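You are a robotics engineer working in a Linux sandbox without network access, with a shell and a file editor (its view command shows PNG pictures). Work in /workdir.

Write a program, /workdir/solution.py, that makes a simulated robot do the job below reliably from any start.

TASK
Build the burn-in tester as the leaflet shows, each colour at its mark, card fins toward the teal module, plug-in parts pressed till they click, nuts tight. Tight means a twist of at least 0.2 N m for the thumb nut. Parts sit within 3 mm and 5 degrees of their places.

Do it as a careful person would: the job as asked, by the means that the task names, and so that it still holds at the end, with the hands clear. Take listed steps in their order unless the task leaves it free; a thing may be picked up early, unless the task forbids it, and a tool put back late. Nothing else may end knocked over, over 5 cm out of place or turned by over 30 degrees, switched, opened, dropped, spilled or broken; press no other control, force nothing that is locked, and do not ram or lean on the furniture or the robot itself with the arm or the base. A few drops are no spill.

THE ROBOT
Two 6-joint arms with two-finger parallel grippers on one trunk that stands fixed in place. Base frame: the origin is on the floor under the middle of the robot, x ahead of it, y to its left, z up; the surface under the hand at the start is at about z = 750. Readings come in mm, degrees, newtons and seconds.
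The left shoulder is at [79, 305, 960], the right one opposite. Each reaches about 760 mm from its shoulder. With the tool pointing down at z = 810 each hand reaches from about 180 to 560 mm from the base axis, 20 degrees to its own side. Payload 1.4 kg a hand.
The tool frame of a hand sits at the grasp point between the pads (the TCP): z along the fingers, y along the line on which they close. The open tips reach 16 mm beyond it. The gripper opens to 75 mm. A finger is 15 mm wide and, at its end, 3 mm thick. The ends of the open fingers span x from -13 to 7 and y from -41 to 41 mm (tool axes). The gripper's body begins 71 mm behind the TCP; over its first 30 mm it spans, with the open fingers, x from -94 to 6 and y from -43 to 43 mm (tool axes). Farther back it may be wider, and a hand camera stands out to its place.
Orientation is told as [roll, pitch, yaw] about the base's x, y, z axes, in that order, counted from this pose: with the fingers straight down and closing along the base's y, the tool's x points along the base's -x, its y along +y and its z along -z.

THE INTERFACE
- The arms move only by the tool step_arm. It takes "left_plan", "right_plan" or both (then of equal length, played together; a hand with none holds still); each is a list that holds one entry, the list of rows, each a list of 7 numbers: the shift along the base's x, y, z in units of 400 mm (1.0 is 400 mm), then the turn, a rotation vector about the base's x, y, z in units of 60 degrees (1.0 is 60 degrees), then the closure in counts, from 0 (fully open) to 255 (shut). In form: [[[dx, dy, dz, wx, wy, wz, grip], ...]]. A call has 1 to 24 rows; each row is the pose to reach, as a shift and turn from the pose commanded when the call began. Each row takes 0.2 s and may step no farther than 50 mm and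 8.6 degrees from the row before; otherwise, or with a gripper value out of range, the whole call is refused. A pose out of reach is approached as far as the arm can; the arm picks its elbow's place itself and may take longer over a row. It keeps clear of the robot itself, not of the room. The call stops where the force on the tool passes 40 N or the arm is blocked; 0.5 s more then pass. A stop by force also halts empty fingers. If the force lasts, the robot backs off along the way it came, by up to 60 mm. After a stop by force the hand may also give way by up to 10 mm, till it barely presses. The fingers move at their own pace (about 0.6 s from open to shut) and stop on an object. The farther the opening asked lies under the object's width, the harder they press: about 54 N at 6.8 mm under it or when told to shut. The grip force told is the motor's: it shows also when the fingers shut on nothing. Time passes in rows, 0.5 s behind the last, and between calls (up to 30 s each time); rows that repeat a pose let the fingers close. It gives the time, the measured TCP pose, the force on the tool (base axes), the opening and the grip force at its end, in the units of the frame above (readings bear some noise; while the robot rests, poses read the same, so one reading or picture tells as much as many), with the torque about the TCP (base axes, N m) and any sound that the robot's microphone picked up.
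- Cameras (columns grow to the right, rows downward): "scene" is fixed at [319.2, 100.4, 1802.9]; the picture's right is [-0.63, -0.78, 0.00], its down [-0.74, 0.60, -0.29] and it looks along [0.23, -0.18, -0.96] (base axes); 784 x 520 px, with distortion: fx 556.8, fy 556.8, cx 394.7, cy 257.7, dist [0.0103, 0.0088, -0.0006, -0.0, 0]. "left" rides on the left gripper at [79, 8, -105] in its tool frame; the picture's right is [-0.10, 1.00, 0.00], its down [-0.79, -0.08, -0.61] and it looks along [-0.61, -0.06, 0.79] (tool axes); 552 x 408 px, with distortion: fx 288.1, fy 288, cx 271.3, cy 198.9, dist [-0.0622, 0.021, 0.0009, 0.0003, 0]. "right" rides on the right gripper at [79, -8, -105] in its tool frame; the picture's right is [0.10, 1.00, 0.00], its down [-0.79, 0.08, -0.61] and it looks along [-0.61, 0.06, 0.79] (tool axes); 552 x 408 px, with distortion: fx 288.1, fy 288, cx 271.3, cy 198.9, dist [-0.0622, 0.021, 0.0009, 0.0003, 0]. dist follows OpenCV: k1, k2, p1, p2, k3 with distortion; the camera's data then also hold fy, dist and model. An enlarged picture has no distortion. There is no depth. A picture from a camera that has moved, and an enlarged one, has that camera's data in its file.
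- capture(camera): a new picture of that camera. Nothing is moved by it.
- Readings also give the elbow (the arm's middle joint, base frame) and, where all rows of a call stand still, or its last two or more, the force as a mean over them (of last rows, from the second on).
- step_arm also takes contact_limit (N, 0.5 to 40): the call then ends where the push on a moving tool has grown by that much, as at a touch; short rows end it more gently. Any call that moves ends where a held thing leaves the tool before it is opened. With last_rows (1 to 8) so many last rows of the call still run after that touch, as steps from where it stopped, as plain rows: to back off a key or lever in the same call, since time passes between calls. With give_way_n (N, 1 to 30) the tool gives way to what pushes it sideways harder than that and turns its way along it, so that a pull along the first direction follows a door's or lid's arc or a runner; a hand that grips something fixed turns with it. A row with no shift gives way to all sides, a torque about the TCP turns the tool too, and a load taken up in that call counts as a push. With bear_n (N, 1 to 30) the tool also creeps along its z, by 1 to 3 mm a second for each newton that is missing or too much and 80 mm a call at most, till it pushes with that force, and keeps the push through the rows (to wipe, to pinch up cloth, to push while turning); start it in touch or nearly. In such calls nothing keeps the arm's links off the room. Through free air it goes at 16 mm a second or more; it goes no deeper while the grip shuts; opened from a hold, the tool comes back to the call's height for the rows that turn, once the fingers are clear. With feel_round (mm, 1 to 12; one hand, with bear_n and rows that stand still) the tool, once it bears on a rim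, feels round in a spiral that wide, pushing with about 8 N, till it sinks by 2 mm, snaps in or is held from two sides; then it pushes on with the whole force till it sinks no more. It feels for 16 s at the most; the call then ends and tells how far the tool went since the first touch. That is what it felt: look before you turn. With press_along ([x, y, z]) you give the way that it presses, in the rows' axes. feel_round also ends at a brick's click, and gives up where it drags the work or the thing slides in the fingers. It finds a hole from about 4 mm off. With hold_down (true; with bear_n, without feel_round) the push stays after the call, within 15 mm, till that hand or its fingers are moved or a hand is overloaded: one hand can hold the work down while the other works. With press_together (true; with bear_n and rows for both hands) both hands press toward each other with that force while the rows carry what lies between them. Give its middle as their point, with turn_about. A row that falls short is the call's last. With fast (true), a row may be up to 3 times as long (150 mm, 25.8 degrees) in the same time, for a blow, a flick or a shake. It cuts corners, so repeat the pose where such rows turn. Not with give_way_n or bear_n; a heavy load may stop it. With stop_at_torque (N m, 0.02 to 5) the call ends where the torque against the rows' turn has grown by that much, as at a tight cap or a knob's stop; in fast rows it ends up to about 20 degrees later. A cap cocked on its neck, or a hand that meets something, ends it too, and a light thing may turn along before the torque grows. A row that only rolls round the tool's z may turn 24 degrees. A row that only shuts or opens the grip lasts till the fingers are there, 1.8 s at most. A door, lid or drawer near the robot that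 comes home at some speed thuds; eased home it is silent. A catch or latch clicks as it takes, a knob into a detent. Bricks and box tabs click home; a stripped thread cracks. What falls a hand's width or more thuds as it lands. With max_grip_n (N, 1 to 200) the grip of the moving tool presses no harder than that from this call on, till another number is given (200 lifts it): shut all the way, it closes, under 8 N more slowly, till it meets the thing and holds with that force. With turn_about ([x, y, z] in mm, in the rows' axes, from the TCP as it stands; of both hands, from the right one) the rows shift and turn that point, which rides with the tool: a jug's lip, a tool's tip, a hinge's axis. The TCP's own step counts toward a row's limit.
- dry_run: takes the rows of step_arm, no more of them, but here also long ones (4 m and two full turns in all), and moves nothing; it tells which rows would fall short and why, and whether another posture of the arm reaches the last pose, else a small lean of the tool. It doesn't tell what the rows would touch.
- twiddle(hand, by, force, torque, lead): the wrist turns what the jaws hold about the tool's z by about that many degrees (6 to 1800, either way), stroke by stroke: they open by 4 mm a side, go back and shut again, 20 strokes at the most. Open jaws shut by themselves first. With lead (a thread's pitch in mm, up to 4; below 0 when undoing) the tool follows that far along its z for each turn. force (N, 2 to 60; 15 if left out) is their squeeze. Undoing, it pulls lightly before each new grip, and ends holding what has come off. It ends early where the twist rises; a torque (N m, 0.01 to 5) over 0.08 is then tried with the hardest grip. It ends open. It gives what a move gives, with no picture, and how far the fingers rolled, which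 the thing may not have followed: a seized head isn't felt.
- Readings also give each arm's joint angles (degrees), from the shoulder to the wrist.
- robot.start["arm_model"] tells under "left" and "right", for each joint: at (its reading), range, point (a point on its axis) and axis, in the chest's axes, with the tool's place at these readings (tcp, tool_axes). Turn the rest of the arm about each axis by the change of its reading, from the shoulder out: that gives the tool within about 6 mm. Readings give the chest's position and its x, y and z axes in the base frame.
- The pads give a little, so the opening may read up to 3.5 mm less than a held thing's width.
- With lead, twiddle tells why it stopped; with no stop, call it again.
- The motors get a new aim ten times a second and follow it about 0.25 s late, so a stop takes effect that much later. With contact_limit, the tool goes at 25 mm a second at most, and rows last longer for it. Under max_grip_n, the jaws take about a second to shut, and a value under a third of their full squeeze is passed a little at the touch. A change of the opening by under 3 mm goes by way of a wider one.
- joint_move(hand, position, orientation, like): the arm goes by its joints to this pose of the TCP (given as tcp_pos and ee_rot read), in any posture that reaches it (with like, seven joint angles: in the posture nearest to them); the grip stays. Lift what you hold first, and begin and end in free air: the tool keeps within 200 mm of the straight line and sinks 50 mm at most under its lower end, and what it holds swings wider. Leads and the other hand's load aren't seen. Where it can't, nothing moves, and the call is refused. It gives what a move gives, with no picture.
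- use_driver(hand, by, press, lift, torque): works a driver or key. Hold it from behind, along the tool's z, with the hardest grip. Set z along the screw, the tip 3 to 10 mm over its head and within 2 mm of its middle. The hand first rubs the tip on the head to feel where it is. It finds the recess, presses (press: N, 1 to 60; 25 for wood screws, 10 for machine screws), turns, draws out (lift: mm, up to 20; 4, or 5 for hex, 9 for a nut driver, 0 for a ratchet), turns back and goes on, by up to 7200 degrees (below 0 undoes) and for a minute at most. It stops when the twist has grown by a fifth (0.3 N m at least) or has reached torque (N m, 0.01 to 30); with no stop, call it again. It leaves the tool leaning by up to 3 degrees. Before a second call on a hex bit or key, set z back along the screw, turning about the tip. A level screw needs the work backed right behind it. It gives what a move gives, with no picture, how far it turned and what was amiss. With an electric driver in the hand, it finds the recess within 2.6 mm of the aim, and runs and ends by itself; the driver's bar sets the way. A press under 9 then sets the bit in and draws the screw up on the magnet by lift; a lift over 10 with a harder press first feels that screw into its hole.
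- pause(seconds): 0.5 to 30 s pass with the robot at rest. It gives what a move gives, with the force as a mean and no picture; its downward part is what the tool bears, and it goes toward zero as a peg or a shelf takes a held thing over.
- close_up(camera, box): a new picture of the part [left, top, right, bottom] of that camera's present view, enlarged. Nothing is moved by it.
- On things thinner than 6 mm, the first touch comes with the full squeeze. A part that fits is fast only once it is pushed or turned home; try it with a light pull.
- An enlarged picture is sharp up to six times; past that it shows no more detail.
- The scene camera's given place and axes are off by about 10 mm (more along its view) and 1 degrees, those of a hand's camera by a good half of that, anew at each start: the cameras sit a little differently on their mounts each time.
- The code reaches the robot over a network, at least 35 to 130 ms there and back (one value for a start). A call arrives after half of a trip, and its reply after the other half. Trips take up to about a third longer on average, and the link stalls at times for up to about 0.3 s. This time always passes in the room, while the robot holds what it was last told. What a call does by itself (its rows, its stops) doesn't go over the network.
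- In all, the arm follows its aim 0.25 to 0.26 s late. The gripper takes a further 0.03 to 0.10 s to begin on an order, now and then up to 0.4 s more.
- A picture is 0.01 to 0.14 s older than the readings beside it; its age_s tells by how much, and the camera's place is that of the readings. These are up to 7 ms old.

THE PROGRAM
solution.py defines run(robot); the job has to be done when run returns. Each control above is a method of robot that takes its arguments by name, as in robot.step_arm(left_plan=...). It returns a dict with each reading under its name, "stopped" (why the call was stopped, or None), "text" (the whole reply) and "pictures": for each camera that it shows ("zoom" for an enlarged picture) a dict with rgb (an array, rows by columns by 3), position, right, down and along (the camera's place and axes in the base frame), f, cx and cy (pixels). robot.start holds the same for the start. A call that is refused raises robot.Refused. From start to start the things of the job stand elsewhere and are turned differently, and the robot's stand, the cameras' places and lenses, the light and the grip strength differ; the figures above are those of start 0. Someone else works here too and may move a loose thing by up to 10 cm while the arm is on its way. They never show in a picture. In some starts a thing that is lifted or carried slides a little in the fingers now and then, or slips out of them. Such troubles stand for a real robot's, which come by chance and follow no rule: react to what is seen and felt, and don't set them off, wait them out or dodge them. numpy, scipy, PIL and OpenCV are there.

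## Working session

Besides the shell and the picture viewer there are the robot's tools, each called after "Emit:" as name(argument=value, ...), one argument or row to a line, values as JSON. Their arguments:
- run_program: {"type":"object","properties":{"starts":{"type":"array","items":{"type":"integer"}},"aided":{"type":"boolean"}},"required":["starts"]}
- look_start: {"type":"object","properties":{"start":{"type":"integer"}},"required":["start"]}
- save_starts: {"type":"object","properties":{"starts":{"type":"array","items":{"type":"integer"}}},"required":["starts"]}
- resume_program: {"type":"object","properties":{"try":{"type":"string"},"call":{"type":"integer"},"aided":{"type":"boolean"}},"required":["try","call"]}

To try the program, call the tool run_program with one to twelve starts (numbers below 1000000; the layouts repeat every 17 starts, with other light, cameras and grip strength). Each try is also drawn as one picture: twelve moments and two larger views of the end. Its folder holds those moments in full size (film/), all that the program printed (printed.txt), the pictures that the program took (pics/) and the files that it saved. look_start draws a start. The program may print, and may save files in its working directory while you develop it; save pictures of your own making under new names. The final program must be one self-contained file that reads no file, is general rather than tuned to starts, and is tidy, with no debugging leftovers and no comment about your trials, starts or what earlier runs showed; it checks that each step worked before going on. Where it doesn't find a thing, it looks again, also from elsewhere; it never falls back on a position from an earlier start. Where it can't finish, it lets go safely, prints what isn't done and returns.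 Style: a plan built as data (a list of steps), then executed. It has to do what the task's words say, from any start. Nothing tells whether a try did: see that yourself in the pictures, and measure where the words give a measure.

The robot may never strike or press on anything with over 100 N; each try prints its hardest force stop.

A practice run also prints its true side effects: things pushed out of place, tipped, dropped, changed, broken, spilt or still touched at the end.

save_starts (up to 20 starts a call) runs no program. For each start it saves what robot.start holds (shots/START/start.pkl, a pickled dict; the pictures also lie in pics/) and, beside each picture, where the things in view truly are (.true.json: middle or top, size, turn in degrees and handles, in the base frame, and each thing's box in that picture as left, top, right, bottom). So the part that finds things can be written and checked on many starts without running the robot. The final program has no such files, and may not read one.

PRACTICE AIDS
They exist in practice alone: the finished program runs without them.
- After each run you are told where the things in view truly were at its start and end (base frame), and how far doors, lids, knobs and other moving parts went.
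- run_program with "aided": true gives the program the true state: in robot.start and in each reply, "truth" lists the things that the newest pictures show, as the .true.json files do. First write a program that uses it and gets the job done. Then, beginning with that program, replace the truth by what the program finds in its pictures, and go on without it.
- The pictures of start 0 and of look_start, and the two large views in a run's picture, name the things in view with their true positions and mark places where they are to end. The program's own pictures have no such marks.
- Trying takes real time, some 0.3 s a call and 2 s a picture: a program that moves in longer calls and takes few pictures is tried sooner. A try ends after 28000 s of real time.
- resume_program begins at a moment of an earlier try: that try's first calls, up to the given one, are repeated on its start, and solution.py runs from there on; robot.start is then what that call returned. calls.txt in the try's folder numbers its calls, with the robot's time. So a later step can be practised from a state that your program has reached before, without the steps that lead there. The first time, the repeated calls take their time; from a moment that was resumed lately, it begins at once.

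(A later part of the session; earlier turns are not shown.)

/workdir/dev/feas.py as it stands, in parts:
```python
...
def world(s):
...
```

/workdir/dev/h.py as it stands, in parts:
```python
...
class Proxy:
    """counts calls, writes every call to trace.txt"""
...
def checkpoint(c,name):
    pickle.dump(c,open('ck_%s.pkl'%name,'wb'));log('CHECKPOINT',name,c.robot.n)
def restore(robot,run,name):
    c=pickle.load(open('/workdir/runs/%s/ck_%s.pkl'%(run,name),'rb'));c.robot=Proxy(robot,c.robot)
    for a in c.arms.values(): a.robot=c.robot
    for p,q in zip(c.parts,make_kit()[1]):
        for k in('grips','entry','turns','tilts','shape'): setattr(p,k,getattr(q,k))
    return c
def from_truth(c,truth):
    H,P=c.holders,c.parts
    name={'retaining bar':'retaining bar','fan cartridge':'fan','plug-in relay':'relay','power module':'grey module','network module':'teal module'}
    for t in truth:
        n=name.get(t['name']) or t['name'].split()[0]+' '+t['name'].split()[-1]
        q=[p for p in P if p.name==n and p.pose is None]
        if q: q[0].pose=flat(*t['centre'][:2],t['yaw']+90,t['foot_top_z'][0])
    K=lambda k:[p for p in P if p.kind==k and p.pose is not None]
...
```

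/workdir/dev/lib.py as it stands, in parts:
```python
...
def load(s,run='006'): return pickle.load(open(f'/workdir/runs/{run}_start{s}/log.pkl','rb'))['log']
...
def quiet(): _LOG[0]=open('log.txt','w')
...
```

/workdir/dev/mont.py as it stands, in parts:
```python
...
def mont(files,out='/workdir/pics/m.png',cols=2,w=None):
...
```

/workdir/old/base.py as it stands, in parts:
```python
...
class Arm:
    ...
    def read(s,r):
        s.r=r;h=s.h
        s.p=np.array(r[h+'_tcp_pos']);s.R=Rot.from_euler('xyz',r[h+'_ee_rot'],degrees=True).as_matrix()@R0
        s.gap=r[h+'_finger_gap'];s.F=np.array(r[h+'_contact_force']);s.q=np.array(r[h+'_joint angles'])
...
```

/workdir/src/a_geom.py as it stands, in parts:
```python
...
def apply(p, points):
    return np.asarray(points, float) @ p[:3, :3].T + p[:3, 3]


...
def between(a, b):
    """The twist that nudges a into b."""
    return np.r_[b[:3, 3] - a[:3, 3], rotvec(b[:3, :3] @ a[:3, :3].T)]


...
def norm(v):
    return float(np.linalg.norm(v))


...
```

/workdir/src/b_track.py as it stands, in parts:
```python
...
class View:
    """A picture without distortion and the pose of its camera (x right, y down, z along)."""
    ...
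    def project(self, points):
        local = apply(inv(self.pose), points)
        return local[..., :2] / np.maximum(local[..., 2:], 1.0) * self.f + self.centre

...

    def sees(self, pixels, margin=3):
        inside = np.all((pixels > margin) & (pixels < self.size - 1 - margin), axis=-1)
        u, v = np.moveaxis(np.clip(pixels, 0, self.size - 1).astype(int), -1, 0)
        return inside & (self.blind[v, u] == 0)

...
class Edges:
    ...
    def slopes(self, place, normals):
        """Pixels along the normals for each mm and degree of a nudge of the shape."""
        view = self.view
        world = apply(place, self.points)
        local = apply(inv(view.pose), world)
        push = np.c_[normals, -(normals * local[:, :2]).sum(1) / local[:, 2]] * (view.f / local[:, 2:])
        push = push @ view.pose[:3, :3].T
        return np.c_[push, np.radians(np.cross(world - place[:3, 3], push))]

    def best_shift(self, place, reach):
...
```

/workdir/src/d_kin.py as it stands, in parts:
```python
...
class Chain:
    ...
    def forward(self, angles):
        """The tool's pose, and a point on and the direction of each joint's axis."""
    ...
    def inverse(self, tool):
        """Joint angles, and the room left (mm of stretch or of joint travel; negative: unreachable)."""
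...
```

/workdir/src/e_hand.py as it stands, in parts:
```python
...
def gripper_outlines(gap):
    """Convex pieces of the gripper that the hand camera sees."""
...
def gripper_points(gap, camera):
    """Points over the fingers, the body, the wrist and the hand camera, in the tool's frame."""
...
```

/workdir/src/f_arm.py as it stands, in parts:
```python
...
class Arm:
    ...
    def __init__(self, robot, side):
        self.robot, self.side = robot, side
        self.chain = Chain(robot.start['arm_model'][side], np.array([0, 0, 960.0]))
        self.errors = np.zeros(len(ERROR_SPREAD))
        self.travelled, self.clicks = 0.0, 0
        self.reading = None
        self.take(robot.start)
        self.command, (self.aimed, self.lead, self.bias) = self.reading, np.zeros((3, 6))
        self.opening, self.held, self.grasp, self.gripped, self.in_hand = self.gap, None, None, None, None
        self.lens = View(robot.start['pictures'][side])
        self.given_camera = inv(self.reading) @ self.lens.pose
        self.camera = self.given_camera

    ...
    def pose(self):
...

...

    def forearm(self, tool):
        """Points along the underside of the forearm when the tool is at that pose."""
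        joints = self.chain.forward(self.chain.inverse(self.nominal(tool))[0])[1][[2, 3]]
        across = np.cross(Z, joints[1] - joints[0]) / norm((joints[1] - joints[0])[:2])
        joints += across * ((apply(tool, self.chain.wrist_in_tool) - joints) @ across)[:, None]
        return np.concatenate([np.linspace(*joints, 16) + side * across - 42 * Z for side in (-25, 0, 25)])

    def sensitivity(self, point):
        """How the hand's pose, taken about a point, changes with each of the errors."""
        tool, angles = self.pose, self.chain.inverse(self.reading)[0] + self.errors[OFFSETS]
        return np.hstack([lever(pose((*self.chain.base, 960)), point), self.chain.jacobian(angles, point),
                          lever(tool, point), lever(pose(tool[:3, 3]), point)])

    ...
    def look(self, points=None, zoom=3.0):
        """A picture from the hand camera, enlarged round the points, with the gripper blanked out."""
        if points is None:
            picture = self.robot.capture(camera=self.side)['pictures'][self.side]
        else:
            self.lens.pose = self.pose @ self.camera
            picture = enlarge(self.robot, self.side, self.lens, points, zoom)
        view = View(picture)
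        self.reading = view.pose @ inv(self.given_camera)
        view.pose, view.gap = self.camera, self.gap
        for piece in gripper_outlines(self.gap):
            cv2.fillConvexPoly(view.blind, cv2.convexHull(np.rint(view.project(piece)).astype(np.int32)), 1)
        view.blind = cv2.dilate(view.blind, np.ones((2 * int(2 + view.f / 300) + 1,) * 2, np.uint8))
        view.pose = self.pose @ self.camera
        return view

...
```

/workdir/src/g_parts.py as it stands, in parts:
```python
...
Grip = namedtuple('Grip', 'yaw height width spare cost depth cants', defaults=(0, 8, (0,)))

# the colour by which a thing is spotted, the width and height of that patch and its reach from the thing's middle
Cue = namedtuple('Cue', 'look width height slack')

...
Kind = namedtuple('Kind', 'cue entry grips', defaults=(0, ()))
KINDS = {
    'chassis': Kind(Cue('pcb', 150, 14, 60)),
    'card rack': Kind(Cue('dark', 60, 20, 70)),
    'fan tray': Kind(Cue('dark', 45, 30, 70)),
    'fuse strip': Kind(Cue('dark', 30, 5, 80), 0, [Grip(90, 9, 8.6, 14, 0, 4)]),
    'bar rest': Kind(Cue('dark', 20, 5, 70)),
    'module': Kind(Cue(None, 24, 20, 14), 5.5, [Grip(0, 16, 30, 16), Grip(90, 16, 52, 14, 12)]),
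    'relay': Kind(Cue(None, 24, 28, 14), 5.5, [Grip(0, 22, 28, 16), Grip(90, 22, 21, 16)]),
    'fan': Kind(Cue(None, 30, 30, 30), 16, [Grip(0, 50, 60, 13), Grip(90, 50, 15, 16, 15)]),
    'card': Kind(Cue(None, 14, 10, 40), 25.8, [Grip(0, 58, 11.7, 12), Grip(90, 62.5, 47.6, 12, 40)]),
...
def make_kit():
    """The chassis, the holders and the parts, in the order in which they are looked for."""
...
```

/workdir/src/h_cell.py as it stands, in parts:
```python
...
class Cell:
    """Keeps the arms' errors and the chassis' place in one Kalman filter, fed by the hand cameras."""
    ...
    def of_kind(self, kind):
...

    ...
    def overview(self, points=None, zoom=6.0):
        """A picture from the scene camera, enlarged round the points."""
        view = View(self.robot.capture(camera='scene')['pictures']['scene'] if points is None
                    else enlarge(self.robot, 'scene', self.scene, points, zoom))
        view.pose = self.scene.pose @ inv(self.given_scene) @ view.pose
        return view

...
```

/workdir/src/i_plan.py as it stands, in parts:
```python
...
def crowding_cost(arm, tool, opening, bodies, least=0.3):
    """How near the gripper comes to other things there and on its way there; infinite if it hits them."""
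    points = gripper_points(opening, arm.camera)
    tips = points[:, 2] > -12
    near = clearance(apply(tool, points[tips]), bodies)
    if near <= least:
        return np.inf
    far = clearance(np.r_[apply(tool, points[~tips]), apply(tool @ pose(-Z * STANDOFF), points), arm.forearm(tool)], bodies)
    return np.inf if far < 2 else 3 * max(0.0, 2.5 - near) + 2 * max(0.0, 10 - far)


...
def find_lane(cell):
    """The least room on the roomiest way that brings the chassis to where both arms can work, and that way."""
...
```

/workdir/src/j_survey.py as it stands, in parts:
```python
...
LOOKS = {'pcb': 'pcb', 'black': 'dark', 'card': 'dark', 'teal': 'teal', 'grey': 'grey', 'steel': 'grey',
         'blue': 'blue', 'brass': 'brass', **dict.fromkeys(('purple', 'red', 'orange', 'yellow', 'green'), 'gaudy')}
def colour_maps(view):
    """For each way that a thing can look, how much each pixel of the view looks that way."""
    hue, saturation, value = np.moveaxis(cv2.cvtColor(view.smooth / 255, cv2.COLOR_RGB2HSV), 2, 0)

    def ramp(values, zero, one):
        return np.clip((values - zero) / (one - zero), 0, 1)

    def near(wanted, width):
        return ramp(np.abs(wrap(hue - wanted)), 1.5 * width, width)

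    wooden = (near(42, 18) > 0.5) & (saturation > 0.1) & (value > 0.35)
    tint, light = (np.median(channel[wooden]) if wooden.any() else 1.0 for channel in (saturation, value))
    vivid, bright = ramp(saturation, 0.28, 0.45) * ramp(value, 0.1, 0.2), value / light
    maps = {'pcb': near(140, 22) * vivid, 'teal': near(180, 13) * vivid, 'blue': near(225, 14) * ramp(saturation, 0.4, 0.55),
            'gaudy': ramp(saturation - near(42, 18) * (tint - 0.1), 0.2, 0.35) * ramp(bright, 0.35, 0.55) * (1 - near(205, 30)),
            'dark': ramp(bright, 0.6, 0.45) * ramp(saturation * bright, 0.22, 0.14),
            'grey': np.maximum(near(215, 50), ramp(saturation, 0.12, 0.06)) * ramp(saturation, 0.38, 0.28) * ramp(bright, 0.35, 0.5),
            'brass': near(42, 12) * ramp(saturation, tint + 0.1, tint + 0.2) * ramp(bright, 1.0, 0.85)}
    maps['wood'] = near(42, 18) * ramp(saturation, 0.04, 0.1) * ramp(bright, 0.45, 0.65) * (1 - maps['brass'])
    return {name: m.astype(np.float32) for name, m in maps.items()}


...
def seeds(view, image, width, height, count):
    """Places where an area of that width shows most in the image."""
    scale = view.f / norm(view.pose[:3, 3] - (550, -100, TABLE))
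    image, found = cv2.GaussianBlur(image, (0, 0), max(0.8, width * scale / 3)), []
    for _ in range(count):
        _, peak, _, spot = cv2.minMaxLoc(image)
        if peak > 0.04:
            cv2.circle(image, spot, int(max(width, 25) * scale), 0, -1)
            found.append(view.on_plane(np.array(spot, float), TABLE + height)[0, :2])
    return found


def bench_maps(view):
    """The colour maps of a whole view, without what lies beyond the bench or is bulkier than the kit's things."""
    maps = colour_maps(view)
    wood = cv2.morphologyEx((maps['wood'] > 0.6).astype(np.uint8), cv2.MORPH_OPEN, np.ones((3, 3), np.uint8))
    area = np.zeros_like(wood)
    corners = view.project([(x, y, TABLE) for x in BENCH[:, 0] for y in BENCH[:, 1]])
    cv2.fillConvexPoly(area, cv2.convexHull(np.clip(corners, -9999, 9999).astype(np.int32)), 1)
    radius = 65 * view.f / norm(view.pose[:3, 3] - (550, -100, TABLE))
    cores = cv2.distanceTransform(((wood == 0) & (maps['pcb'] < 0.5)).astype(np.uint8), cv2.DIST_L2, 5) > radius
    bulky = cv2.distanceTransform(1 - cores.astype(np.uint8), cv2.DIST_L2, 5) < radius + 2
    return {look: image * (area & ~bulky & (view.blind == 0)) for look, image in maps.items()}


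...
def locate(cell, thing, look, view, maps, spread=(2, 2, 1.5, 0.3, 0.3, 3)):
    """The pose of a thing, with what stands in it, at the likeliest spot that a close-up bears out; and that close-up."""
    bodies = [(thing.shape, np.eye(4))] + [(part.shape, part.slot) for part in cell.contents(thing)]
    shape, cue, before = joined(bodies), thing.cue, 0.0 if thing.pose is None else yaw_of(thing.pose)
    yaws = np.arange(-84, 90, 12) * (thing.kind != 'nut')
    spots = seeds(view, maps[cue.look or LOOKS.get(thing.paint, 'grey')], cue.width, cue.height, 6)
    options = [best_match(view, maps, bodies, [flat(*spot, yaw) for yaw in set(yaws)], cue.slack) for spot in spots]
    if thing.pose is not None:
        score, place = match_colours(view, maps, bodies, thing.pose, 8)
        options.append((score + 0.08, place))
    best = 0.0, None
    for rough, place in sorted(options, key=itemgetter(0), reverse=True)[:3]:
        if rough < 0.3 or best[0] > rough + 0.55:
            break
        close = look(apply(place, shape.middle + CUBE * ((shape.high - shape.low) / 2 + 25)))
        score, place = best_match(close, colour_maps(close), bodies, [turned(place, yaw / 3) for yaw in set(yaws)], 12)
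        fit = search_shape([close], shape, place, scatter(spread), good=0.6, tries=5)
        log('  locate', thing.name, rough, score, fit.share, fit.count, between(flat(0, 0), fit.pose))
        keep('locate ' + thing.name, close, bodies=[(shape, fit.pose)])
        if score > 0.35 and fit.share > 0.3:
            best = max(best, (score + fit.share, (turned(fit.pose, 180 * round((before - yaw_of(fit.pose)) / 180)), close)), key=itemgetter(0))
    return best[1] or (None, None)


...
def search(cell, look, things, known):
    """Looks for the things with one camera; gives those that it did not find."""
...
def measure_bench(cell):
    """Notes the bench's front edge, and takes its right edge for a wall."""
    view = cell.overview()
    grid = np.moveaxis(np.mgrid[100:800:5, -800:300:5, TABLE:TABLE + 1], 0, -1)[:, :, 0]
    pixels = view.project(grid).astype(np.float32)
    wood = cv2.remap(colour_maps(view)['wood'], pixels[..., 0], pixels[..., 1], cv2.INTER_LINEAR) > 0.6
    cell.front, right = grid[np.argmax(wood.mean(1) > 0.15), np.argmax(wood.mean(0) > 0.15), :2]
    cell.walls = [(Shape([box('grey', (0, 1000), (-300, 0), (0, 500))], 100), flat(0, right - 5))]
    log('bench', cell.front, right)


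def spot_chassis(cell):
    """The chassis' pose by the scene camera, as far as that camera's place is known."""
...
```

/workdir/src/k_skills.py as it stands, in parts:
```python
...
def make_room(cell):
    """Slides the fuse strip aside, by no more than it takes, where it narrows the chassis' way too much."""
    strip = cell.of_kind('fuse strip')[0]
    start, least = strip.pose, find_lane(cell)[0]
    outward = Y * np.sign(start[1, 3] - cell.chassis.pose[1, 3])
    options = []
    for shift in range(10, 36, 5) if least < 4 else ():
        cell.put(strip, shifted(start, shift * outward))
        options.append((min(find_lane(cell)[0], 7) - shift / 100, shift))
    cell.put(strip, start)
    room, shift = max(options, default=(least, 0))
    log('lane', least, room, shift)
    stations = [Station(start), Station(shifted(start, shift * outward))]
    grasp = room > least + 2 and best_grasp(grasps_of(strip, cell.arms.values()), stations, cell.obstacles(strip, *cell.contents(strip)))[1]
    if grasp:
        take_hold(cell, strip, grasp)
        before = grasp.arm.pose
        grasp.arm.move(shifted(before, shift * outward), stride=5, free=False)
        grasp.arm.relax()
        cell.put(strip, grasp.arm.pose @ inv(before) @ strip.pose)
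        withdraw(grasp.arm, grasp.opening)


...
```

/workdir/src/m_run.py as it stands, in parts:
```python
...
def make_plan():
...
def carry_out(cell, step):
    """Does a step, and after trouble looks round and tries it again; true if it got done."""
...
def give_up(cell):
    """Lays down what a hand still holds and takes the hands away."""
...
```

```bash
cd /workdir; python - <<'E'
def sub(f,a,b):
    s=open(f).read();assert a in s,(f,a);open(f,'w').write(s.replace(a,b,1))
s=open('src/f_arm.py').read();a=s.index('    def forearm');b=s.index('    def sensitivity');open('src/f_arm.py','w').write(s[:a]+s[b:])
sub('src/i_plan.py',", arm.forearm(tool)]","]")
sub('src/g_parts.py',"Grip(0, 50, 60, 13), ","Grip(0, 50, 60, 13), Grip(0, 57, 60, 13, 14), ")
sub('src/k_skills.py',"if least < 4 else ()","if least < 6 else ()")
sub('src/k_skills.py',"min(find_lane(cell)[0], 7)","min(find_lane(cell)[0], 10)")
E
cd dev; cat > sv3.py <<'E'
from feas import *
import lib
class Fake:
    def __init__(s,st): s.p=st['pictures']['scene'];s.v=View(s.p)
    def capture(s,camera): return {'pictures':{'scene':s.p}}
    def close_up(s,camera,box):
        l,t,r,b=box;k=784/(r-l);im=cv2.warpAffine(s.v.rgb,np.array([[k,0,(.5-l)*k-.5],[0,k,(.5-t)*k-.5]]),(784,520),flags=cv2.INTER_CUBIC)
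        return {'pictures':{'zoom':{**s.p,'rgb':im,'dist':None,'f':s.v.f*k,'cx':(s.v.centre[0]+.5-l)*k-.5,'cy':(s.v.centre[1]+.5-t)*k-.5}}}
lib.keep=lambda *a,**k:None
if len(sys.argv)>2: lib.log=lambda *a:None
for s in map(int,sys.argv[1:]):
    w=world(s);c=Cell(w.robot);c.robot=Fake(w.robot.start);c.park=lambda:None;t=time.time();seen=spot_chassis(c);c.scene.pose=w.scene.pose;c.put(c.chassis,w.chassis.pose);measure_bench(c)
    m=search(c,c.overview,[t for t in c.things if t.holder is None],[]);out=[]
    for p in c.things[1:]:
        if p.pose is None: out.append(p.name+' MISSING');continue
        e=min((between(q.pose,p.pose) for q in w.things if q.name==p.name),key=lambda e:norm(e[:2]))
        if norm(e[:2])>4 or abs(e[5])>4: out.append('%s %d/%d'%(p.name,norm(e[:2]),e[5]))
    print(s,between(w.chassis.pose,w.scene.pose@inv(c.given_scene)@seen),c.front,c.walls[0][1][1,3],out,'%.0fs'%(time.time()-t),flush=True)
E
python sv3.py 1;  (python sv3.py 0 2 4 6 8 10 12 14 16 > /tmp/a.txt 2>&1 & python sv3.py 3 5 7 9 11 13 15 >/tmp/b.txt 2>&1; wait); cat /tmp/a.txt /tmp/b.txt
```

```text
   3   locate chassis 0.68 0.72 0.64 626 [574.3 -55.7 -15.7 -0.5 0.3 0.7]
   3 bench 220.00 -530.00
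   5   locate chassis 0.77 0.75 0.67 640 [574.8 -51.0 -6.6 0.1 0.2 0.1]
   7   locate card rack 0.69 0.79 0.65 203 [435.4 201.9 1.5 0.0 -0.3 -3.8]
   7   locate fan tray 0.83 0.95 0.99 135 [577.9 231.3 -4.9 -0.0 -0.5 4.0]
   8   locate fuse strip 0.72 0.76 0.76 343 [387.7 -243.5 -1.8 0.2 0.1 -13.8]
   9   locate bar rest 0.55 0.57 0.28 83 [335.3 387.1 -2.5 -1.0 -1.0 -90.8]
   9   locate bar rest 0.53 0.65 0.28 46 [334.5 -339.2 -0.5 -0.0 0.0 94.1]
  10   locate bar rest 0.53 0.65 0.27 45 [334.5 -339.1 -0.3 -0.0 0.0 94.1]
  10   locate grey module 0.75 0.83 0.78 91 [574.3 -284.4 -0.7 -0.2 -0.0 -4.7]
  10   locate teal module 0.72 0.77 0.82 86 [567.9 -225.0 -0.8 -0.4 0.0 2.3]
  10   locate relay 0.62 0.70 0.73 65 [597.8 -461.8 -1.1 -0.3 0.1 0.6]
  11   locate nut 0.89 0.91 0.93 91 [728.7 -148.5 -0.7 0.0 -0.1 -0.1]
  11   locate relay 0.58 0.70 0.77 99 [467.5 -261.8 -0.7 -0.1 0.2 -20.4]
  11   locate nut 0.87 0.93 0.73 71 [701.9 -75.9 -0.1 0.0 -0.1 -0.1]
1 [-1.05  1.31 -8.82 -0.16  0.06  0.08] 220.0 -535.0 ['bar rest MISSING', 'bar MISSING', 'relay 1/4'] 11s
0 [-1.34  0.84 -3.78  0.1  -0.27  0.15] 270.0 -535.0 ['bar rest MISSING', 'bar MISSING'] 15s
2 [-0.76  0.91 -3.28 -0.24 -0.   -0.04] 220.0 -535.0 ['bar rest 251/95', 'bar 251/95'] 15s
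4 [-1.42  0.97 -7.47 -0.35 -0.06  0.13] 220.0 -535.0 ['bar rest MISSING', 'bar MISSING', 'grey module 250/77'] 14s
6 [ -1.27   0.36 -11.14  -0.16   0.35  -0.  ] 220.0 -530.0 ['bar rest MISSING', 'bar MISSING', 'relay 0/4', 'relay 1/5'] 16s
8 [-1.53 -0.66 -9.47  0.19 -0.49 -0.01] 225.0 -585.0 ['bar rest 200/-4', 'bar 200/-4', 'grey module 415/-86'] 23s
10 [-0.87  0.78 -5.79 -0.11 -0.2  -0.07] 220.0 -585.0 ['bar rest 248/5', 'bar 248/5', 'grey module MISSING'] 14s
12 [-0.6   1.35 -7.6  -0.63 -0.3   0.12] 220.0 -585.0 ['bar rest MISSING', 'bar MISSING', 'grey module MISSING'] 14s
14 [-1.76  1.42 -7.8  -0.65 -0.05  0.19] 220.0 -580.0 ['bar rest 136/-6', 'bar 136/-6'] 16s
16 [-1.56 -1.76 -7.76  0.03 -0.09 -0.06] 220.0 -585.0 [] 15s
3 [-2.13  1.78 -2.65  0.18  0.04  0.08] 220.0 -580.0 ['bar rest 316/-1', 'bar 316/-1', 'grey module MISSING', 'nut 6/0', 'nut 5/0'] 17s
5 [ -1.65   1.15 -10.64  -0.16   0.49  -0.04] 220.0 -530.0 ['bar rest 248/89', 'bar 248/89', 'grey module 655/-1', 'relay 1/4'] 14s
7 [-1.33  1.41 -6.32 -0.29 -0.78  0.09] 220.0 -535.0 ['bar rest 341/100', 'bar 341/100'] 13s
9 [-1.11  0.39 -9.21 -0.15 -0.04  0.05] 225.0 -580.0 ['bar rest 280/-77', 'bar 280/-77', 'grey module MISSING'] 19s
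11 [-1.12  0.77 -4.5   0.04 -0.4   0.04] 220.0 -580.0 ['yellow card 4/0', 'nut 8/0', 'nut 8/0'] 19s
13 [-0.52  0.13 -8.61 -0.09 -0.2   0.01] 220.0 -580.0 ['bar rest MISSING', 'bar MISSING'] 18s
15 [-1.27  0.91 -5.24  0.21  0.04  0.07] 220.0 -580.0 ['bar rest MISSING', 'bar MISSING'] 16s
```

```bash
cd /workdir; python - <<'E'
def sub(f,a,b):
    s=open(f).read();assert a in s,(f,a);open(f,'w').write(s.replace(a,b,1))
sub('src/f_arm.py','    def sensitivity','''    def outlines(self):
        """Convex pieces that hold the hand and the arm's links."""
        joints = self.chain.forward(self.chain.inverse(self.reading)[0])[1]
        return [apply(self.pose, gripper_points(self.gap, self.camera)),
                *((joints[link, None] + 48 * CUBE).reshape(-1, 3) for link in ([1, 2], [2, 3], [3, 5]))]

    def sensitivity''')
sub('src/f_arm.py','''        for piece in gripper_outlines(self.gap):
            cv2.fillConvexPoly(view.blind, cv2.convexHull(np.rint(view.project(piece)).astype(np.int32)), 1)
        view.blind = cv2.dilate(view.blind, np.ones((2 * int(2 + view.f / 300) + 1,) * 2, np.uint8))
''','''        view.blank(gripper_outlines(self.gap))
''')
sub('src/b_track.py','    def sees(self','''    def blank(self, pieces):
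        """Marks what the convex pieces hide."""
        for piece in pieces:
            cv2.fillConvexPoly(self.blind, cv2.convexHull(np.rint(self.project(piece)).astype(np.int32)), 1)
        self.blind = cv2.dilate(self.blind, np.ones((2 * int(2 + self.f / 300) + 1,) * 2, np.uint8))

    def sees(self''')
sub('src/h_cell.py','''@ view.pose
        return view''','''@ view.pose
        view.blank([piece for arm in self.arms.values() for piece in arm.outlines()])
        return view''')
sub('src/h_cell.py','enlarged round the points."""','enlarged round the points, with the arms blanked out."""')
sub('src/j_survey.py','''    spots = seeds(view, maps[cue.look or LOOKS.get(thing.paint, 'grey')], cue.width, cue.height, 6)
''','''    spots = seeds(view, sum(maps[look] for look in cue.looks or [LOOKS.get(thing.paint, 'grey')]), cue.width, cue.height, 7)
''')
s=open('src/g_parts.py').read()
s=s.replace("Cue('pcb',","Cue(['pcb'],").replace("'bar rest': Kind(Cue('dark', 20, 5, 70))","'bar rest': Kind(Cue(['dark', 'grey'], 30, 15, 80))").replace("Cue('dark',","Cue(['dark'],").replace("'look width height slack'","'looks width height slack'").replace("# the colour by which a thing is spotted,","# the colours by which a thing is spotted (None: its own),")
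open('src/g_parts.py','w').write(s)
E
cd dev;  (python sv3.py 0 1 2 4 6 8 10 12 14 > /tmp/a.txt 2>&1 & python sv3.py 3 5 7 9 11 13 15 16 >/tmp/b.txt 2>&1; wait); cat /tmp/a.txt /tmp/b.txt | sed 's/\[[^]]*\]//'
```

```text
0  270.0 -535.0 [] 14s
1  220.0 -535.0 ['relay 1/4'] 12s
2  220.0 -535.0 [] 12s
4  220.0 -535.0 [] 10s
6  220.0 -530.0 ['relay 0/4', 'relay 1/5'] 17s
8  225.0 -585.0 [] 17s
10  220.0 -585.0 ['fuse strip 37/0', 'orange fuse 37/0', 'purple fuse 37/0', 'grey module MISSING'] 15s
12  220.0 -585.0 ['bar rest 222/-5', 'bar 222/-5', 'grey module MISSING'] 14s
14  220.0 -580.0 ['card rack 4/0', 'fuse strip 36/0', 'red card 4/0', 'yellow card 4/0', 'green card 4/0', 'white card 4/0', 'orange card 4/0', 'purple fuse 72/0'] 14s
3  220.0 -580.0 ['grey module MISSING', 'nut 6/0', 'nut 5/0'] 15s
5  220.0 -530.0 ['grey module MISSING', 'relay 1/4'] 14s
7  220.0 -535.0 [] 11s
9  225.0 -580.0 [] 16s
11  220.0 -580.0 ['yellow card 4/0', 'nut 8/0', 'nut 8/0'] 13s
13  220.0 -580.0 [] 16s
15  220.0 -580.0 ['fuse strip 36/0', 'purple fuse 72/0'] 12s
16  220.0 -585.0 [] 13s
```

```bash
cd /workdir/dev; cat > sv2.py <<'E'
from feas import *
ims=[]
for s in map(int,sys.argv[1:]):
    c=world(s);v=c.scene;m=colour_maps(v);g=c.of_kind('module')[0];b=c.of_kind('bar')[0]
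    px=v.project(apply(g.pose,(0,0,25)));H=cv2.cvtColor(v.smooth/255,cv2.COLOR_RGB2HSV);u,w=px.astype(int);u2,w2=v.project(apply(b.pose,(0,30,9))).astype(int);u3,w3=v.project((520,-450,750)).astype(int)
    print(s,H[w,u-3],H[w2,u2],H[w3,u3],m['grey'][w,u-3],m['grey'][w2,u2])
    cr=lambda a:a[max(0,w-60):w+60,u-70:u+70]
    ims+=[cr(v.rgb[...,::-1]).copy(),cr((255*np.dstack([m['grey'],m['wood']*.3,m['dark']])).astype(np.uint8))]
mont(ims,cols=4,w=350,out='/workdir/pics/n.png')
E
python sv2.py 3 5 10 12; python sv3.py 12 | grep -E "grey|bar"; python sv3.py 5 | grep -E "grey|bar"
```

```text
3 [203.73   0.13   0.47] [214.43   0.21   0.47] [39.19  0.33  0.64] 1.0 1.0
5 [217.13   0.13   0.62] [222.1    0.16   0.66] [35.69  0.29  0.66] 1.0 1.0
10 [218.96   0.09   0.55] [223.27   0.09   0.65] [34.22  0.35  0.79] 1.0 1.0
12 [217.48   0.2    0.67] [214.67   0.22   0.74] [37.94  0.22  0.67] 1.0 1.0
   9   locate bar rest 0.51 0.51 0.38 87 [581.8 244.6 1.9 -0.0 0.1 -0.1]
   9   locate bar rest 0.49 0.49 0.55 104 [774.3 -214.9 -0.9 0.0 0.1 -11.4]
  10   locate grey module 0.61 0.62 0.00 0 [521.5 289.9 0.0 0.0 0.0 88.0]
  10   locate grey module 0.53 0.53 0.00 0 [412.1 33.9 0.0 0.0 0.0 -76.0]
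  10   locate grey module 0.52 0.55 0.00 0 [407.1 226.4 0.0 0.0 0.0 -88.0]
12 [-0.6   1.35 -7.6  -0.63 -0.3   0.12] 220.0 -585.0 ['bar rest 222/-5', 'bar 222/-5', 'grey module MISSING'] 11s
  10   locate bar rest 0.80 0.91 0.49 181 [645.9 -343.5 -0.7 0.3 0.5 -3.0]
  11   locate grey module 0.70 0.68 0.06 7 [825.6 219.5 0.4 0.1 -0.0 79.3]
  11   locate grey module 0.69 0.68 0.06 7 [825.6 219.5 0.4 0.1 -0.1 79.4]
  11   locate grey module 0.61 0.59 0.24 33 [821.8 122.1 0.8 0.1 -0.1 86.8]
5 [ -1.65   1.15 -10.64  -0.16   0.49  -0.04] 220.0 -530.0 ['grey module MISSING', 'relay 1/4'] 12s
```

View /workdir/pics/n.png

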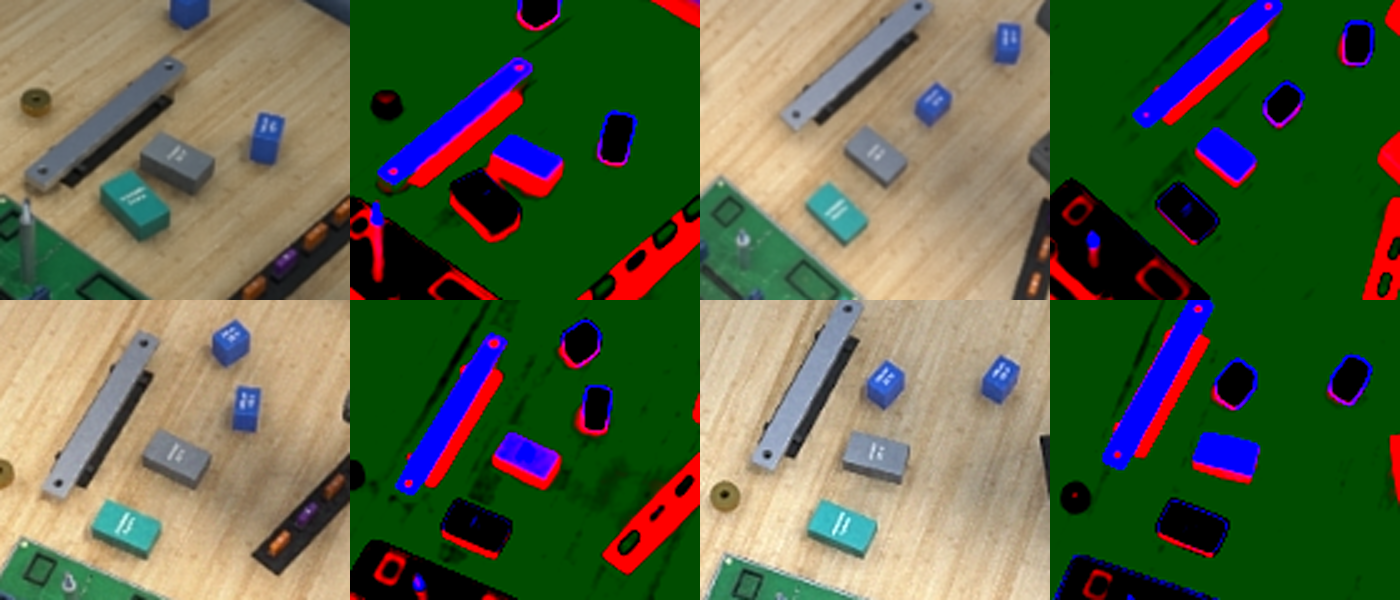

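```bash
cd /workdir; python - <<'E'
def sub(f,a,b):
    s=open(f).read();assert a in s,(f,a);open(f,'w').write(s.replace(a,b,1))
f='src/j_survey.py'
sub(f,'''            'grey': np.maximum(near(215, 50), ramp(saturation, 0.12, 0.06)) * ramp(saturation, 0.38, 0.28) * ramp(bright, 0.35, 0.5),
''','''            'grey': np.maximum(near(215, 50), ramp(saturation, 0.12, 0.06) * (1 - glare))
            * ramp(saturation, 0.38, 0.28) * ramp(bright, 0.35, 0.5),
''')
sub(f,"    vivid, bright = ramp(saturation, 0.28, 0.45) * ramp(value, 0.1, 0.2), value / light\n","    vivid, bright, glare = ramp(saturation, 0.28, 0.45) * ramp(value, 0.1, 0.2), value / light, ramp(value, 0.9, 0.97)\n")
sub(f,"maps['wood'] = near(42, 18) * ramp(saturation, 0.04, 0.1) * ramp(bright, 0.45, 0.65) * (1 - maps['brass'])","maps['wood'] = near(42, 18) * ramp(saturation + 0.05 * glare, 0.04, 0.1) * ramp(bright, 0.45, 0.65) * (1 - maps['brass'])")
sub(f,'''    image, found = cv2.GaussianBlur(image, (0, 0), max(0.8, width * scale / 3)), []
''','''    blur, found = max(0.8, width * scale / 3), []
    image = cv2.GaussianBlur(image, (0, 0), blur) - 0.8 * cv2.blur(image, (int(9 * blur),) * 2)
''')
sub(f,'Places where an area of that width shows most in the image.','Places where a patch of that width stands out most in the image.')
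sub(f,'cue.height, 7)','cue.height, 9)')
sub(f,'''    wood = cv2.morphologyEx((maps['wood'] > 0.6).astype(np.uint8), cv2.MORPH_OPEN, np.ones((3, 3), np.uint8))
    area = np.zeros_like(wood)
''','''    area = np.zeros_like(view.blind)
''')
sub(f,'''    cores = cv2.distanceTransform(((wood == 0) & (maps['pcb'] < 0.5)).astype(np.uint8), cv2.DIST_L2, 5) > radius
''','''    foreign = cv2.blur(maps['wood'] + maps['pcb'], (int(radius / 2),) * 2) < 0.5
    cores = cv2.distanceTransform(foreign.astype(np.uint8), cv2.DIST_L2, 5) > radius
''')
E
cd dev;  (python sv3.py 0 1 2 4 6 8 10 12 14 > /tmp/a.txt 2>&1 & python sv3.py 3 5 7 9 11 13 15 16 >/tmp/b.txt 2>&1; wait); cat /tmp/a.txt /tmp/b.txt | sed 's/\[[^]]*\]//'
```

```text
0  270.0 -535.0 [] 12s
1  220.0 -535.0 ['relay 1/4'] 11s
2  220.0 -535.0 [] 11s
4  220.0 -535.0 [] 11s
6  220.0 -615.0 ['relay 0/4', 'relay 1/5'] 16s
8  225.0 -585.0 [] 16s
10  220.0 -585.0 ['fuse strip 37/0', 'orange fuse 37/0', 'purple fuse 37/0'] 10s
12  220.0 -585.0 [] 12s
14  220.0 -580.0 ['fuse strip 36/0', 'purple fuse 72/0'] 16s
3  220.0 -580.0 ['nut 6/0', 'nut 5/0'] 13s
5  220.0 -530.0 ['relay 1/4'] 11s
7  220.0 -535.0 [] 10s
9  225.0 -580.0 [] 14s
11  220.0 -580.0 ['nut 8/0', 'nut 8/0'] 13s
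13  220.0 -580.0 [] 15s
15  220.0 -580.0 ['fuse strip 36/0', 'purple fuse 72/0'] 10s
16  220.0 -585.0 [] 13s
```

```bash
cd /workdir; sed -i "s/wood = cv2.remap(colour_maps(view)\['wood'\], /wood = cv2.remap(colour_maps(view)['wood'] * (view.blind == 0), /; s/np.argmax(wood.mean(0) > 0.15)/np.argmax(wood.mean(0) > 0.3)/" src/j_survey.py
python - <<'E'
s=open('/workdir/dev/h.py').read();s=s[:s.index('def restore')]+'''def restore(robot,run,name):
    c=pickle.load(open('/workdir/runs/%s/ck_%s.pkl'%(run,name),'rb'));c.robot=Proxy(robot,c.robot)
    for a in c.arms.values(): a.robot=c.robot
    for p,q in zip(c.things,make_kit()):
        for k in('grips','entry','turns','tilts','cue'): setattr(p,k,getattr(q,k))
    return c
def go(c,first=0,last=99):
    plan=make_plan()[:last]
    for n,step in list(enumerate(plan))[first:]:
        log('#### STEP',n,step.title);checkpoint(c,str(n))
        if not carry_out(c,step): checkpoint(c,'fail');give_up(c);print('NOT DONE from',n,step.title);return
    print('done')
'''
open('/workdir/dev/h.py','w').write(s)
E
rm dev/x0.py dev/sv1.py; cat > solution.py <<'E'
import sys;sys.path.insert(0,'/workdir/dev')
from h import *
def run(robot):
    quiet();go(Cell(Proxy(robot)))
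E
```

```text
(no output)
```

Emit:
run_program(
  starts=[0,11,3],
  aided=true,
)

```text
start 0: the program ran to its end; ended at 927 s after 670 calls; force stops 0; side effects: none; picture: runs/021_start0/film.png
truly, at the start (base frame, mm): retaining bar middle [696.0, -336.0, 766.0], turned -83.0 degrees; fan cartridge middle [590.0, 283.0, 784.0], turned -56.0 degrees; fan cartridge middle [643.0, 203.0, 784.0], turned -56.0 degrees; plug-in relay middle [554.0, -280.0, 767.0], turned -127.0 degrees; plug-in relay middle [562.0, -387.0, 767.0], turned -125.0 degrees; power module middle [614.0, -304.0, 763.0], turned -98.0 degrees; network module middle [619.0, -240.0, 763.0], turned -76.0 degrees; red computer card middle [474.0, 170.0, 786.0], turned -90.0 degrees; yellow computer card middle [473.0, 106.0, 786.0], turned -90.0 degrees; green computer card middle [474.0, 234.0, 786.0], turned -90.0 degrees; white computer card middle [473.0, 138.0, 786.0], turned -90.0 degrees; orange computer card middle [474.0, 202.0, 786.0], turned -90.0 degrees; purple blade fuse middle [479.0, -288.0, 764.0], turned -109.0 degrees; orange blade fuse middle [491.0, -254.0, 764.0], turned -109.0 degrees; orange blade fuse middle [467.0, -322.0, 764.0], turned -109.0 degrees; purple blade fuse middle [444.0, -391.0, 764.0], turned -109.0 degrees
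truly, at the end (base frame, mm): retaining bar middle [742.0, -329.0, 754.0], turned -84.0 degrees; fan cartridge middle [474.0, -110.0, 793.0], turned -91.0 degrees; fan cartridge middle [477.0, -38.0, 793.0], turned -92.0 degrees; plug-in relay middle [465.0, 32.0, 780.0], turned -92.0 degrees; plug-in relay middle [459.0, -179.0, 780.0], turned -92.0 degrees; power module middle [363.0, 36.0, 776.0], turned -92.0 degrees; network module middle [356.0, -176.0, 776.0], turned -92.0 degrees; red computer card middle [418.0, -20.0, 797.0], turned -92.0 degrees; yellow computer card middle [417.0, -46.0, 797.0], turned -92.0 degrees; green computer card middle [416.0, -72.0, 797.0], turned -92.0 degrees; white computer card middle [415.0, -98.0, 797.0], turned -92.0 degrees; orange computer card middle [414.0, -124.0, 797.0], turned -92.0 degrees; purple blade fuse middle [346.0, -96.0, 773.0], turned -92.0 degrees; orange blade fuse middle [345.0, -122.0, 773.0], turned -92.0 degrees; orange blade fuse middle [346.0, -70.0, 775.0], turned -92.0 degrees; purple blade fuse middle [348.0, -19.0, 775.0], turned -92.0 degrees
fit fuse 2 of 5: the fingers missed the orange fuse
fit fuse 2 of 5: the fingers missed the orange fuse
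fit bar 1 of 1: the right arm was stopped on its way
fit bar 1 of 1: the bar has moved
fit bar 1 of 1: the bar has moved
fit bar 1 of 1: the bar has moved
fit bar 1 of 1: the bar has moved
NOT DONE from 20 fit bar 1 of 1

start 11: the program ran to its end; ended at 1010 s after 954 calls; force stops 1, the hardest at 40 N; side effects: none; picture: runs/021_start11/film.png
truly, at the start (base frame, mm): retaining bar middle [655.0, -404.0, 766.0], turned -81.0 degrees; fan cartridge middle [691.0, 224.0, 784.0], turned -110.0 degrees; fan cartridge middle [658.0, 134.0, 784.0], turned -110.0 degrees; plug-in relay middle [579.0, -401.0, 767.0], turned -77.0 degrees; plug-in relay middle [522.0, -491.0, 767.0], turned -99.0 degrees; power module middle [645.0, -278.0, 763.0], turned -88.0 degrees; network module middle [568.0, -265.0, 763.0], turned -83.0 degrees; red computer card middle [495.0, 191.0, 786.0], turned -106.0 degrees; yellow computer card middle [477.0, 129.0, 786.0], turned -106.0 degrees; green computer card middle [512.0, 253.0, 786.0], turned -106.0 degrees; white computer card middle [486.0, 160.0, 786.0], turned -106.0 degrees; orange computer card middle [503.0, 222.0, 786.0], turned -106.0 degrees; purple blade fuse middle [435.0, -200.0, 764.0], turned -89.0 degrees; orange blade fuse middle [435.0, -164.0, 764.0], turned -89.0 degrees; orange blade fuse middle [435.0, -236.0, 764.0], turned -89.0 degrees; purple blade fuse middle [436.0, -308.0, 764.0], turned -89.0 degrees
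truly, at the end (base frame, mm): retaining bar middle [655.0, -404.0, 766.0], turned -81.0 degrees; fan cartridge middle [691.0, 224.0, 784.0], turned -110.0 degrees; fan cartridge middle [658.0, 134.0, 784.0], turned -110.0 degrees; plug-in relay middle [579.0, -401.0, 767.0], turned -77.0 degrees; plug-in relay middle [522.0, -491.0, 767.0], turned -99.0 degrees; power module middle [645.0, -278.0, 763.0], turned -88.0 degrees; network module middle [357.0, -294.0, 763.0], turned -88.0 degrees; red computer card middle [495.0, 191.0, 786.0], turned -106.0 degrees; yellow computer card middle [477.0, 129.0, 786.0], turned -106.0 degrees; green computer card middle [512.0, 253.0, 786.0], turned -106.0 degrees; white computer card middle [486.0, 160.0, 786.0], turned -106.0 degrees; orange computer card middle [503.0, 222.0, 786.0], turned -106.0 degrees; purple blade fuse middle [423.0, -228.0, 764.0], turned -82.0 degrees; orange blade fuse middle [417.0, -192.0, 764.0], turned -82.0 degrees; orange blade fuse middle [428.0, -264.0, 764.0], turned -82.0 degrees; purple blade fuse middle [438.0, -335.0, 764.0], turned -82.0 degrees
fit module 2 of 2: the teal module does not go in
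fit module 2 of 2: the teal module does not go in
fit module 2 of 2: the teal module does not go in
fit module 2 of 2: the teal module does not go in
fit module 2 of 2: the teal module does not go in
NOT DONE from 4 fit module 2 of 2

start 3: the program ran to its end; ended at 943 s after 904 calls; force stops 0; side effects: none; picture: runs/021_start3/film.png
truly, at the start (base frame, mm): retaining bar middle [653.0, -340.0, 766.0], turned -87.0 degrees; fan cartridge middle [693.0, 201.0, 784.0], turned -95.0 degrees; fan cartridge middle [684.0, 106.0, 784.0], turned -95.0 degrees; plug-in relay middle [545.0, -410.0, 767.0], turned -63.0 degrees; plug-in relay middle [695.0, -491.0, 767.0], turned -97.0 degrees; power module middle [582.0, -343.0, 763.0], turned -82.0 degrees; network module middle [575.0, -286.0, 763.0], turned -102.0 degrees; red computer card middle [539.0, 189.0, 786.0], turned -97.0 degrees; yellow computer card middle [531.0, 126.0, 786.0], turned -97.0 degrees; green computer card middle [546.0, 253.0, 786.0], turned -97.0 degrees; white computer card middle [535.0, 157.0, 786.0], turned -97.0 degrees; orange computer card middle [543.0, 221.0, 786.0], turned -97.0 degrees; purple blade fuse middle [455.0, -319.0, 764.0], turned -91.0 degrees; orange blade fuse middle [456.0, -283.0, 764.0], turned -91.0 degrees; orange blade fuse middle [455.0, -355.0, 764.0], turned -91.0 degrees; purple blade fuse middle [454.0, -427.0, 764.0], turned -91.0 degrees
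truly, at the end (base frame, mm): retaining bar middle [653.0, -340.0, 766.0], turned -87.0 degrees; fan cartridge middle [693.0, 201.0, 784.0], turned -95.0 degrees; fan cartridge middle [684.0, 106.0, 784.0], turned -95.0 degrees; plug-in relay middle [545.0, -410.0, 767.0], turned -63.0 degrees; plug-in relay middle [695.0, -491.0, 767.0], turned -97.0 degrees; power module middle [582.0, -343.0, 763.0], turned -82.0 degrees; network module middle [387.0, -310.0, 763.0], turned 0.0 degrees; red computer card middle [539.0, 189.0, 786.0], turned -97.0 degrees; yellow computer card middle [531.0, 126.0, 786.0], turned -97.0 degrees; green computer card middle [546.0, 253.0, 786.0], turned -97.0 degrees; white computer card middle [535.0, 157.0, 786.0], turned -97.0 degrees; orange computer card middle [543.0, 221.0, 786.0], turned -97.0 degrees; purple blade fuse middle [455.0, -319.0, 764.0], turned -91.0 degrees; orange blade fuse middle [456.0, -283.0, 764.0], turned -91.0 degrees; orange blade fuse middle [455.0, -355.0, 764.0], turned -91.0 degrees; purple blade fuse middle [454.0, -427.0, 764.0], turned -91.0 degrees
fit module 2 of 2: the teal module does not go in
fit module 2 of 2: the teal module does not go in
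fit module 2 of 2: the teal module does not go in
fit module 2 of 2: the teal module does not go in
fit module 2 of 2: the teal module does not go in
NOT DONE from 4 fit module 2 of 2
```

```bash
cd /workdir; grep -v locate runs/021_start11/log.txt | cut -c1-170 | sed -n 1,75p
```

```text
   0 #### STEP 0 find the chassis and read its marks
   0 CHECKPOINT 0 0
  17 right fingers 0.83 [-12.5 -1.3 4.1 -0.1 0.5 0.0]
  18 right chassis 0.90 539 [7.4 9.4 12.5 2.4 -2.2 -0.3] 0.71
  23 right chassis 0.78 641 [1.2 2.0 -1.6 0.1 -0.1 0.2] 1.11
  28 right chassis 0.92 666 [4.3 -1.7 1.0 0.2 -0.5 -0.2] 5.76
  40 left fingers 0.75 [11.3 -4.0 -15.3 -0.3 0.5 -0.3]
  41 left chassis 0.94 654 [-0.6 6.2 -11.5 2.6 2.6 -4.0] 6.67
  45 left chassis 0.79 592 [6.9 -0.2 -1.2 0.6 0.0 -0.3] 9.45
  49 left chassis 0.90 669 [5.0 1.5 -0.6 -0.4 0.2 0.1] 13.53
  49 marks {'module': ('grey', 'teal'), 'card': ('red', 'yellow', 'green', 'white', 'orange'), 'fuse': ('purple', 'orange', 'orange', 'purple', 'orange')}
  59 chassis [576.3 -117.5 0.0 0.0 0.0 -1.7] [22.5 -1.2 9.8 0.1 0.3 -1.4]
  59 #### STEP 1 find the edges of the bench
  59 CHECKPOINT 1 28
  61 bench 220.00 -595.00
  61 #### STEP 2 find the parts
  61 CHECKPOINT 2 29
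  91 #### STEP 3 draw the chassis within reach
  91 CHECKPOINT 3 41
  91 lane -14.58 -3.77 35
  99 inspect fuse strip right 0.98 240 [-3.1 3.7 -0.3 -0.0 0.0 0.3]
 103  at [-1.4 -1.0 -0.3 -0.1 -0.1 0.2]
 108  gripped [0.3 0.4 -0.3 0.2 0.2 0.1] 7.00
 132 left chassis 0.87 442 [2.1 -1.1 -0.9 0.1 -0.2 0.1] 3.00
 134 right chassis 0.92 535 [1.6 -0.1 -0.4 -0.1 -0.3 0.1] 2.68
 138 gaps [10.8, 10.3] [1.4 1.1 0.0]
 147 lag [7.5 3.9 0.0] [array([11.2, -6.7, -6.2]), array([1.7, 0.6, 0.1])]
 157 left chassis 0.92 451 [0.4 -1.0 -2.0 0.2 0.0 -0.9] 1.74
 159 right chassis 0.89 506 [0.1 3.6 1.5 0.1 -0.1 -0.2] 3.49
 159 chassis [396.6 -45.6 0.0 0.0 0.0 -1.1]
 201 #### STEP 4 fit module 2 of 2
 201 CHECKPOINT 4 81
 201 ==  teal module right 30 12 0.00
 206 inspect teal module right 0.81 109 [-2.3 -3.7 -0.7 -0.1 -0.2 -0.0]
 208  at [-1.8 -0.6 -2.2 -0.3 0.4 -0.0]
 212  gripped [0.6 -0.3 0.0 0.1 -0.1 -0.1] 29.10
 218  in hand 0.99 69 [0.4 0.1 0.4 0.1 0.1 0.0]
 219 right chassis 0.90 576 [-0.2 -0.3 0.0 0.0 0.1 0.0] 0.25
 224  in hand 0.96 65 [1.3 -0.1 -1.2 0.2 1.0 -0.1]
 224 right chassis 0.86 421 [0.1 -0.5 -0.4 0.0 0.1 -0.2] 1.26
 231  settled [0.0 0.0 0.0] [-1.2 -0.6 8.2 -0.1 0.1 -0.0]
 232  down [0.2 0.9 4.1 0.2 -0.2 -0.0] [1.4 -1.0 5.2] 0
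 235  press [-0.1 -0.4 3.4 0.0 -0.1 -0.2] [1.5 1.9 6.2] 0
 236  press [-0.9 -0.4 2.1 -0.1 0.1 -0.1] [-3.4 -1.5 15.1] 0
 238  press [-2.1 -1.2 1.6 -0.2 0.4 -0.1] [-1.7 -1.0 19.2] 0
 242  in hand 0.94 63 [1.3 -0.1 -1.2 0.2 1.0 0.0]
 243 right chassis 0.89 398 [0.8 -1.6 -1.0 -0.1 0.0 -0.2] 3.57
 248  settled [0.4 0.0 0.0] [0.0 0.3 8.3 0.2 -0.0 0.0]
 249  down [0.5 -0.3 5.4 0.1 -0.1 0.0] [-2.2 -1.4 4.3] 0
 250  press [-0.2 -0.4 4.7 0.1 -0.2 0.0] [0.8 0.3 9.4] 0
 252  press [-1.5 0.4 3.5 0.0 -0.0 0.2] [-0.5 -0.3 12.4] 0
 253  press [-2.3 -0.7 2.5 -0.1 0.2 0.1] [-4.7 -1.4 18.3] 0
 258  in hand 0.93 63 [1.3 -0.1 -1.1 0.2 1.0 -0.0]
 258 right chassis 0.81 396 [-0.3 0.4 -0.4 -0.1 0.0 -0.0] 0.55
 260  settled [1.2 -0.4 0.0] [1.6 -0.6 8.6 -0.1 -0.1 -0.1]
 262  down [0.3 0.6 6.2 0.2 -0.1 0.1] [0.4 -0.5 6.2] 0
 263  press [-1.0 0.4 5.6 0.0 0.2 0.2] [-5.4 -2.9 8.2] 0
 265  press [-1.0 -0.7 4.7 0.0 0.2 0.1] [-3.1 -1.3 13.8] 0
 266  press [-0.9 -1.0 3.4 0.2 0.2 0.4] [-3.3 -0.5 21.0] 0
 273  in hand 0.85 58 [1.2 -0.1 -1.0 0.3 1.1 0.1]
 273 right chassis 0.85 368 [-0.7 0.8 -0.1 -0.1 0.1 0.2] 1.20
 280  settled [-1.2 0.8 0.0] [-0.9 1.9 8.5 0.1 -0.2 0.1]
 282  down [0.5 -1.6 4.3 -0.5 -0.2 -0.1] [-3.4 -2.8 3.6] 0
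 285  press [0.4 -3.6 3.7 -0.7 -0.1 -0.4] [-1.5 0.5 6.4] 0
 286  press [-0.1 -2.6 2.7 -0.8 -0.2 -0.3] [-0.8 -0.2 14.8] 0
 287  press [-0.9 -3.6 1.5 -0.9 0.0 -0.4] [-0.8 -0.9 19.8] 0
 292  in hand 0.91 62 [1.3 -0.1 -1.1 0.2 1.1 0.0]
 292 right chassis 0.88 449 [0.9 -1.6 -0.2 0.0 0.1 -0.2] 2.53
 294  settled [1.2 0.8 0.0] [0.6 0.6 8.4 0.1 0.3 -0.1]
 296  down [0.3 0.5 6.1 -0.0 0.1 0.0] [-1.6 0.1 8.2] 0
 298  press [-0.4 0.7 4.9 -0.1 -0.0 -0.0] [-3.9 -1.9 7.7] 0
 299  press [-1.0 -0.8 4.3 -0.5 0.2 -0.5] [-4.2 -1.7 14.2] 0
 300  press [-1.2 -1.7 3.2 -0.6 0.2 -0.5] [-3.4 -1.2 19.9] 0
 305  in hand 0.96 65 [1.3 -0.1 -1.1 0.1 1.1 0.0]
 306 right chassis 0.85 384 [0.1 0.0 -0.5 -0.0 0.0 -0.0] 0.49
```

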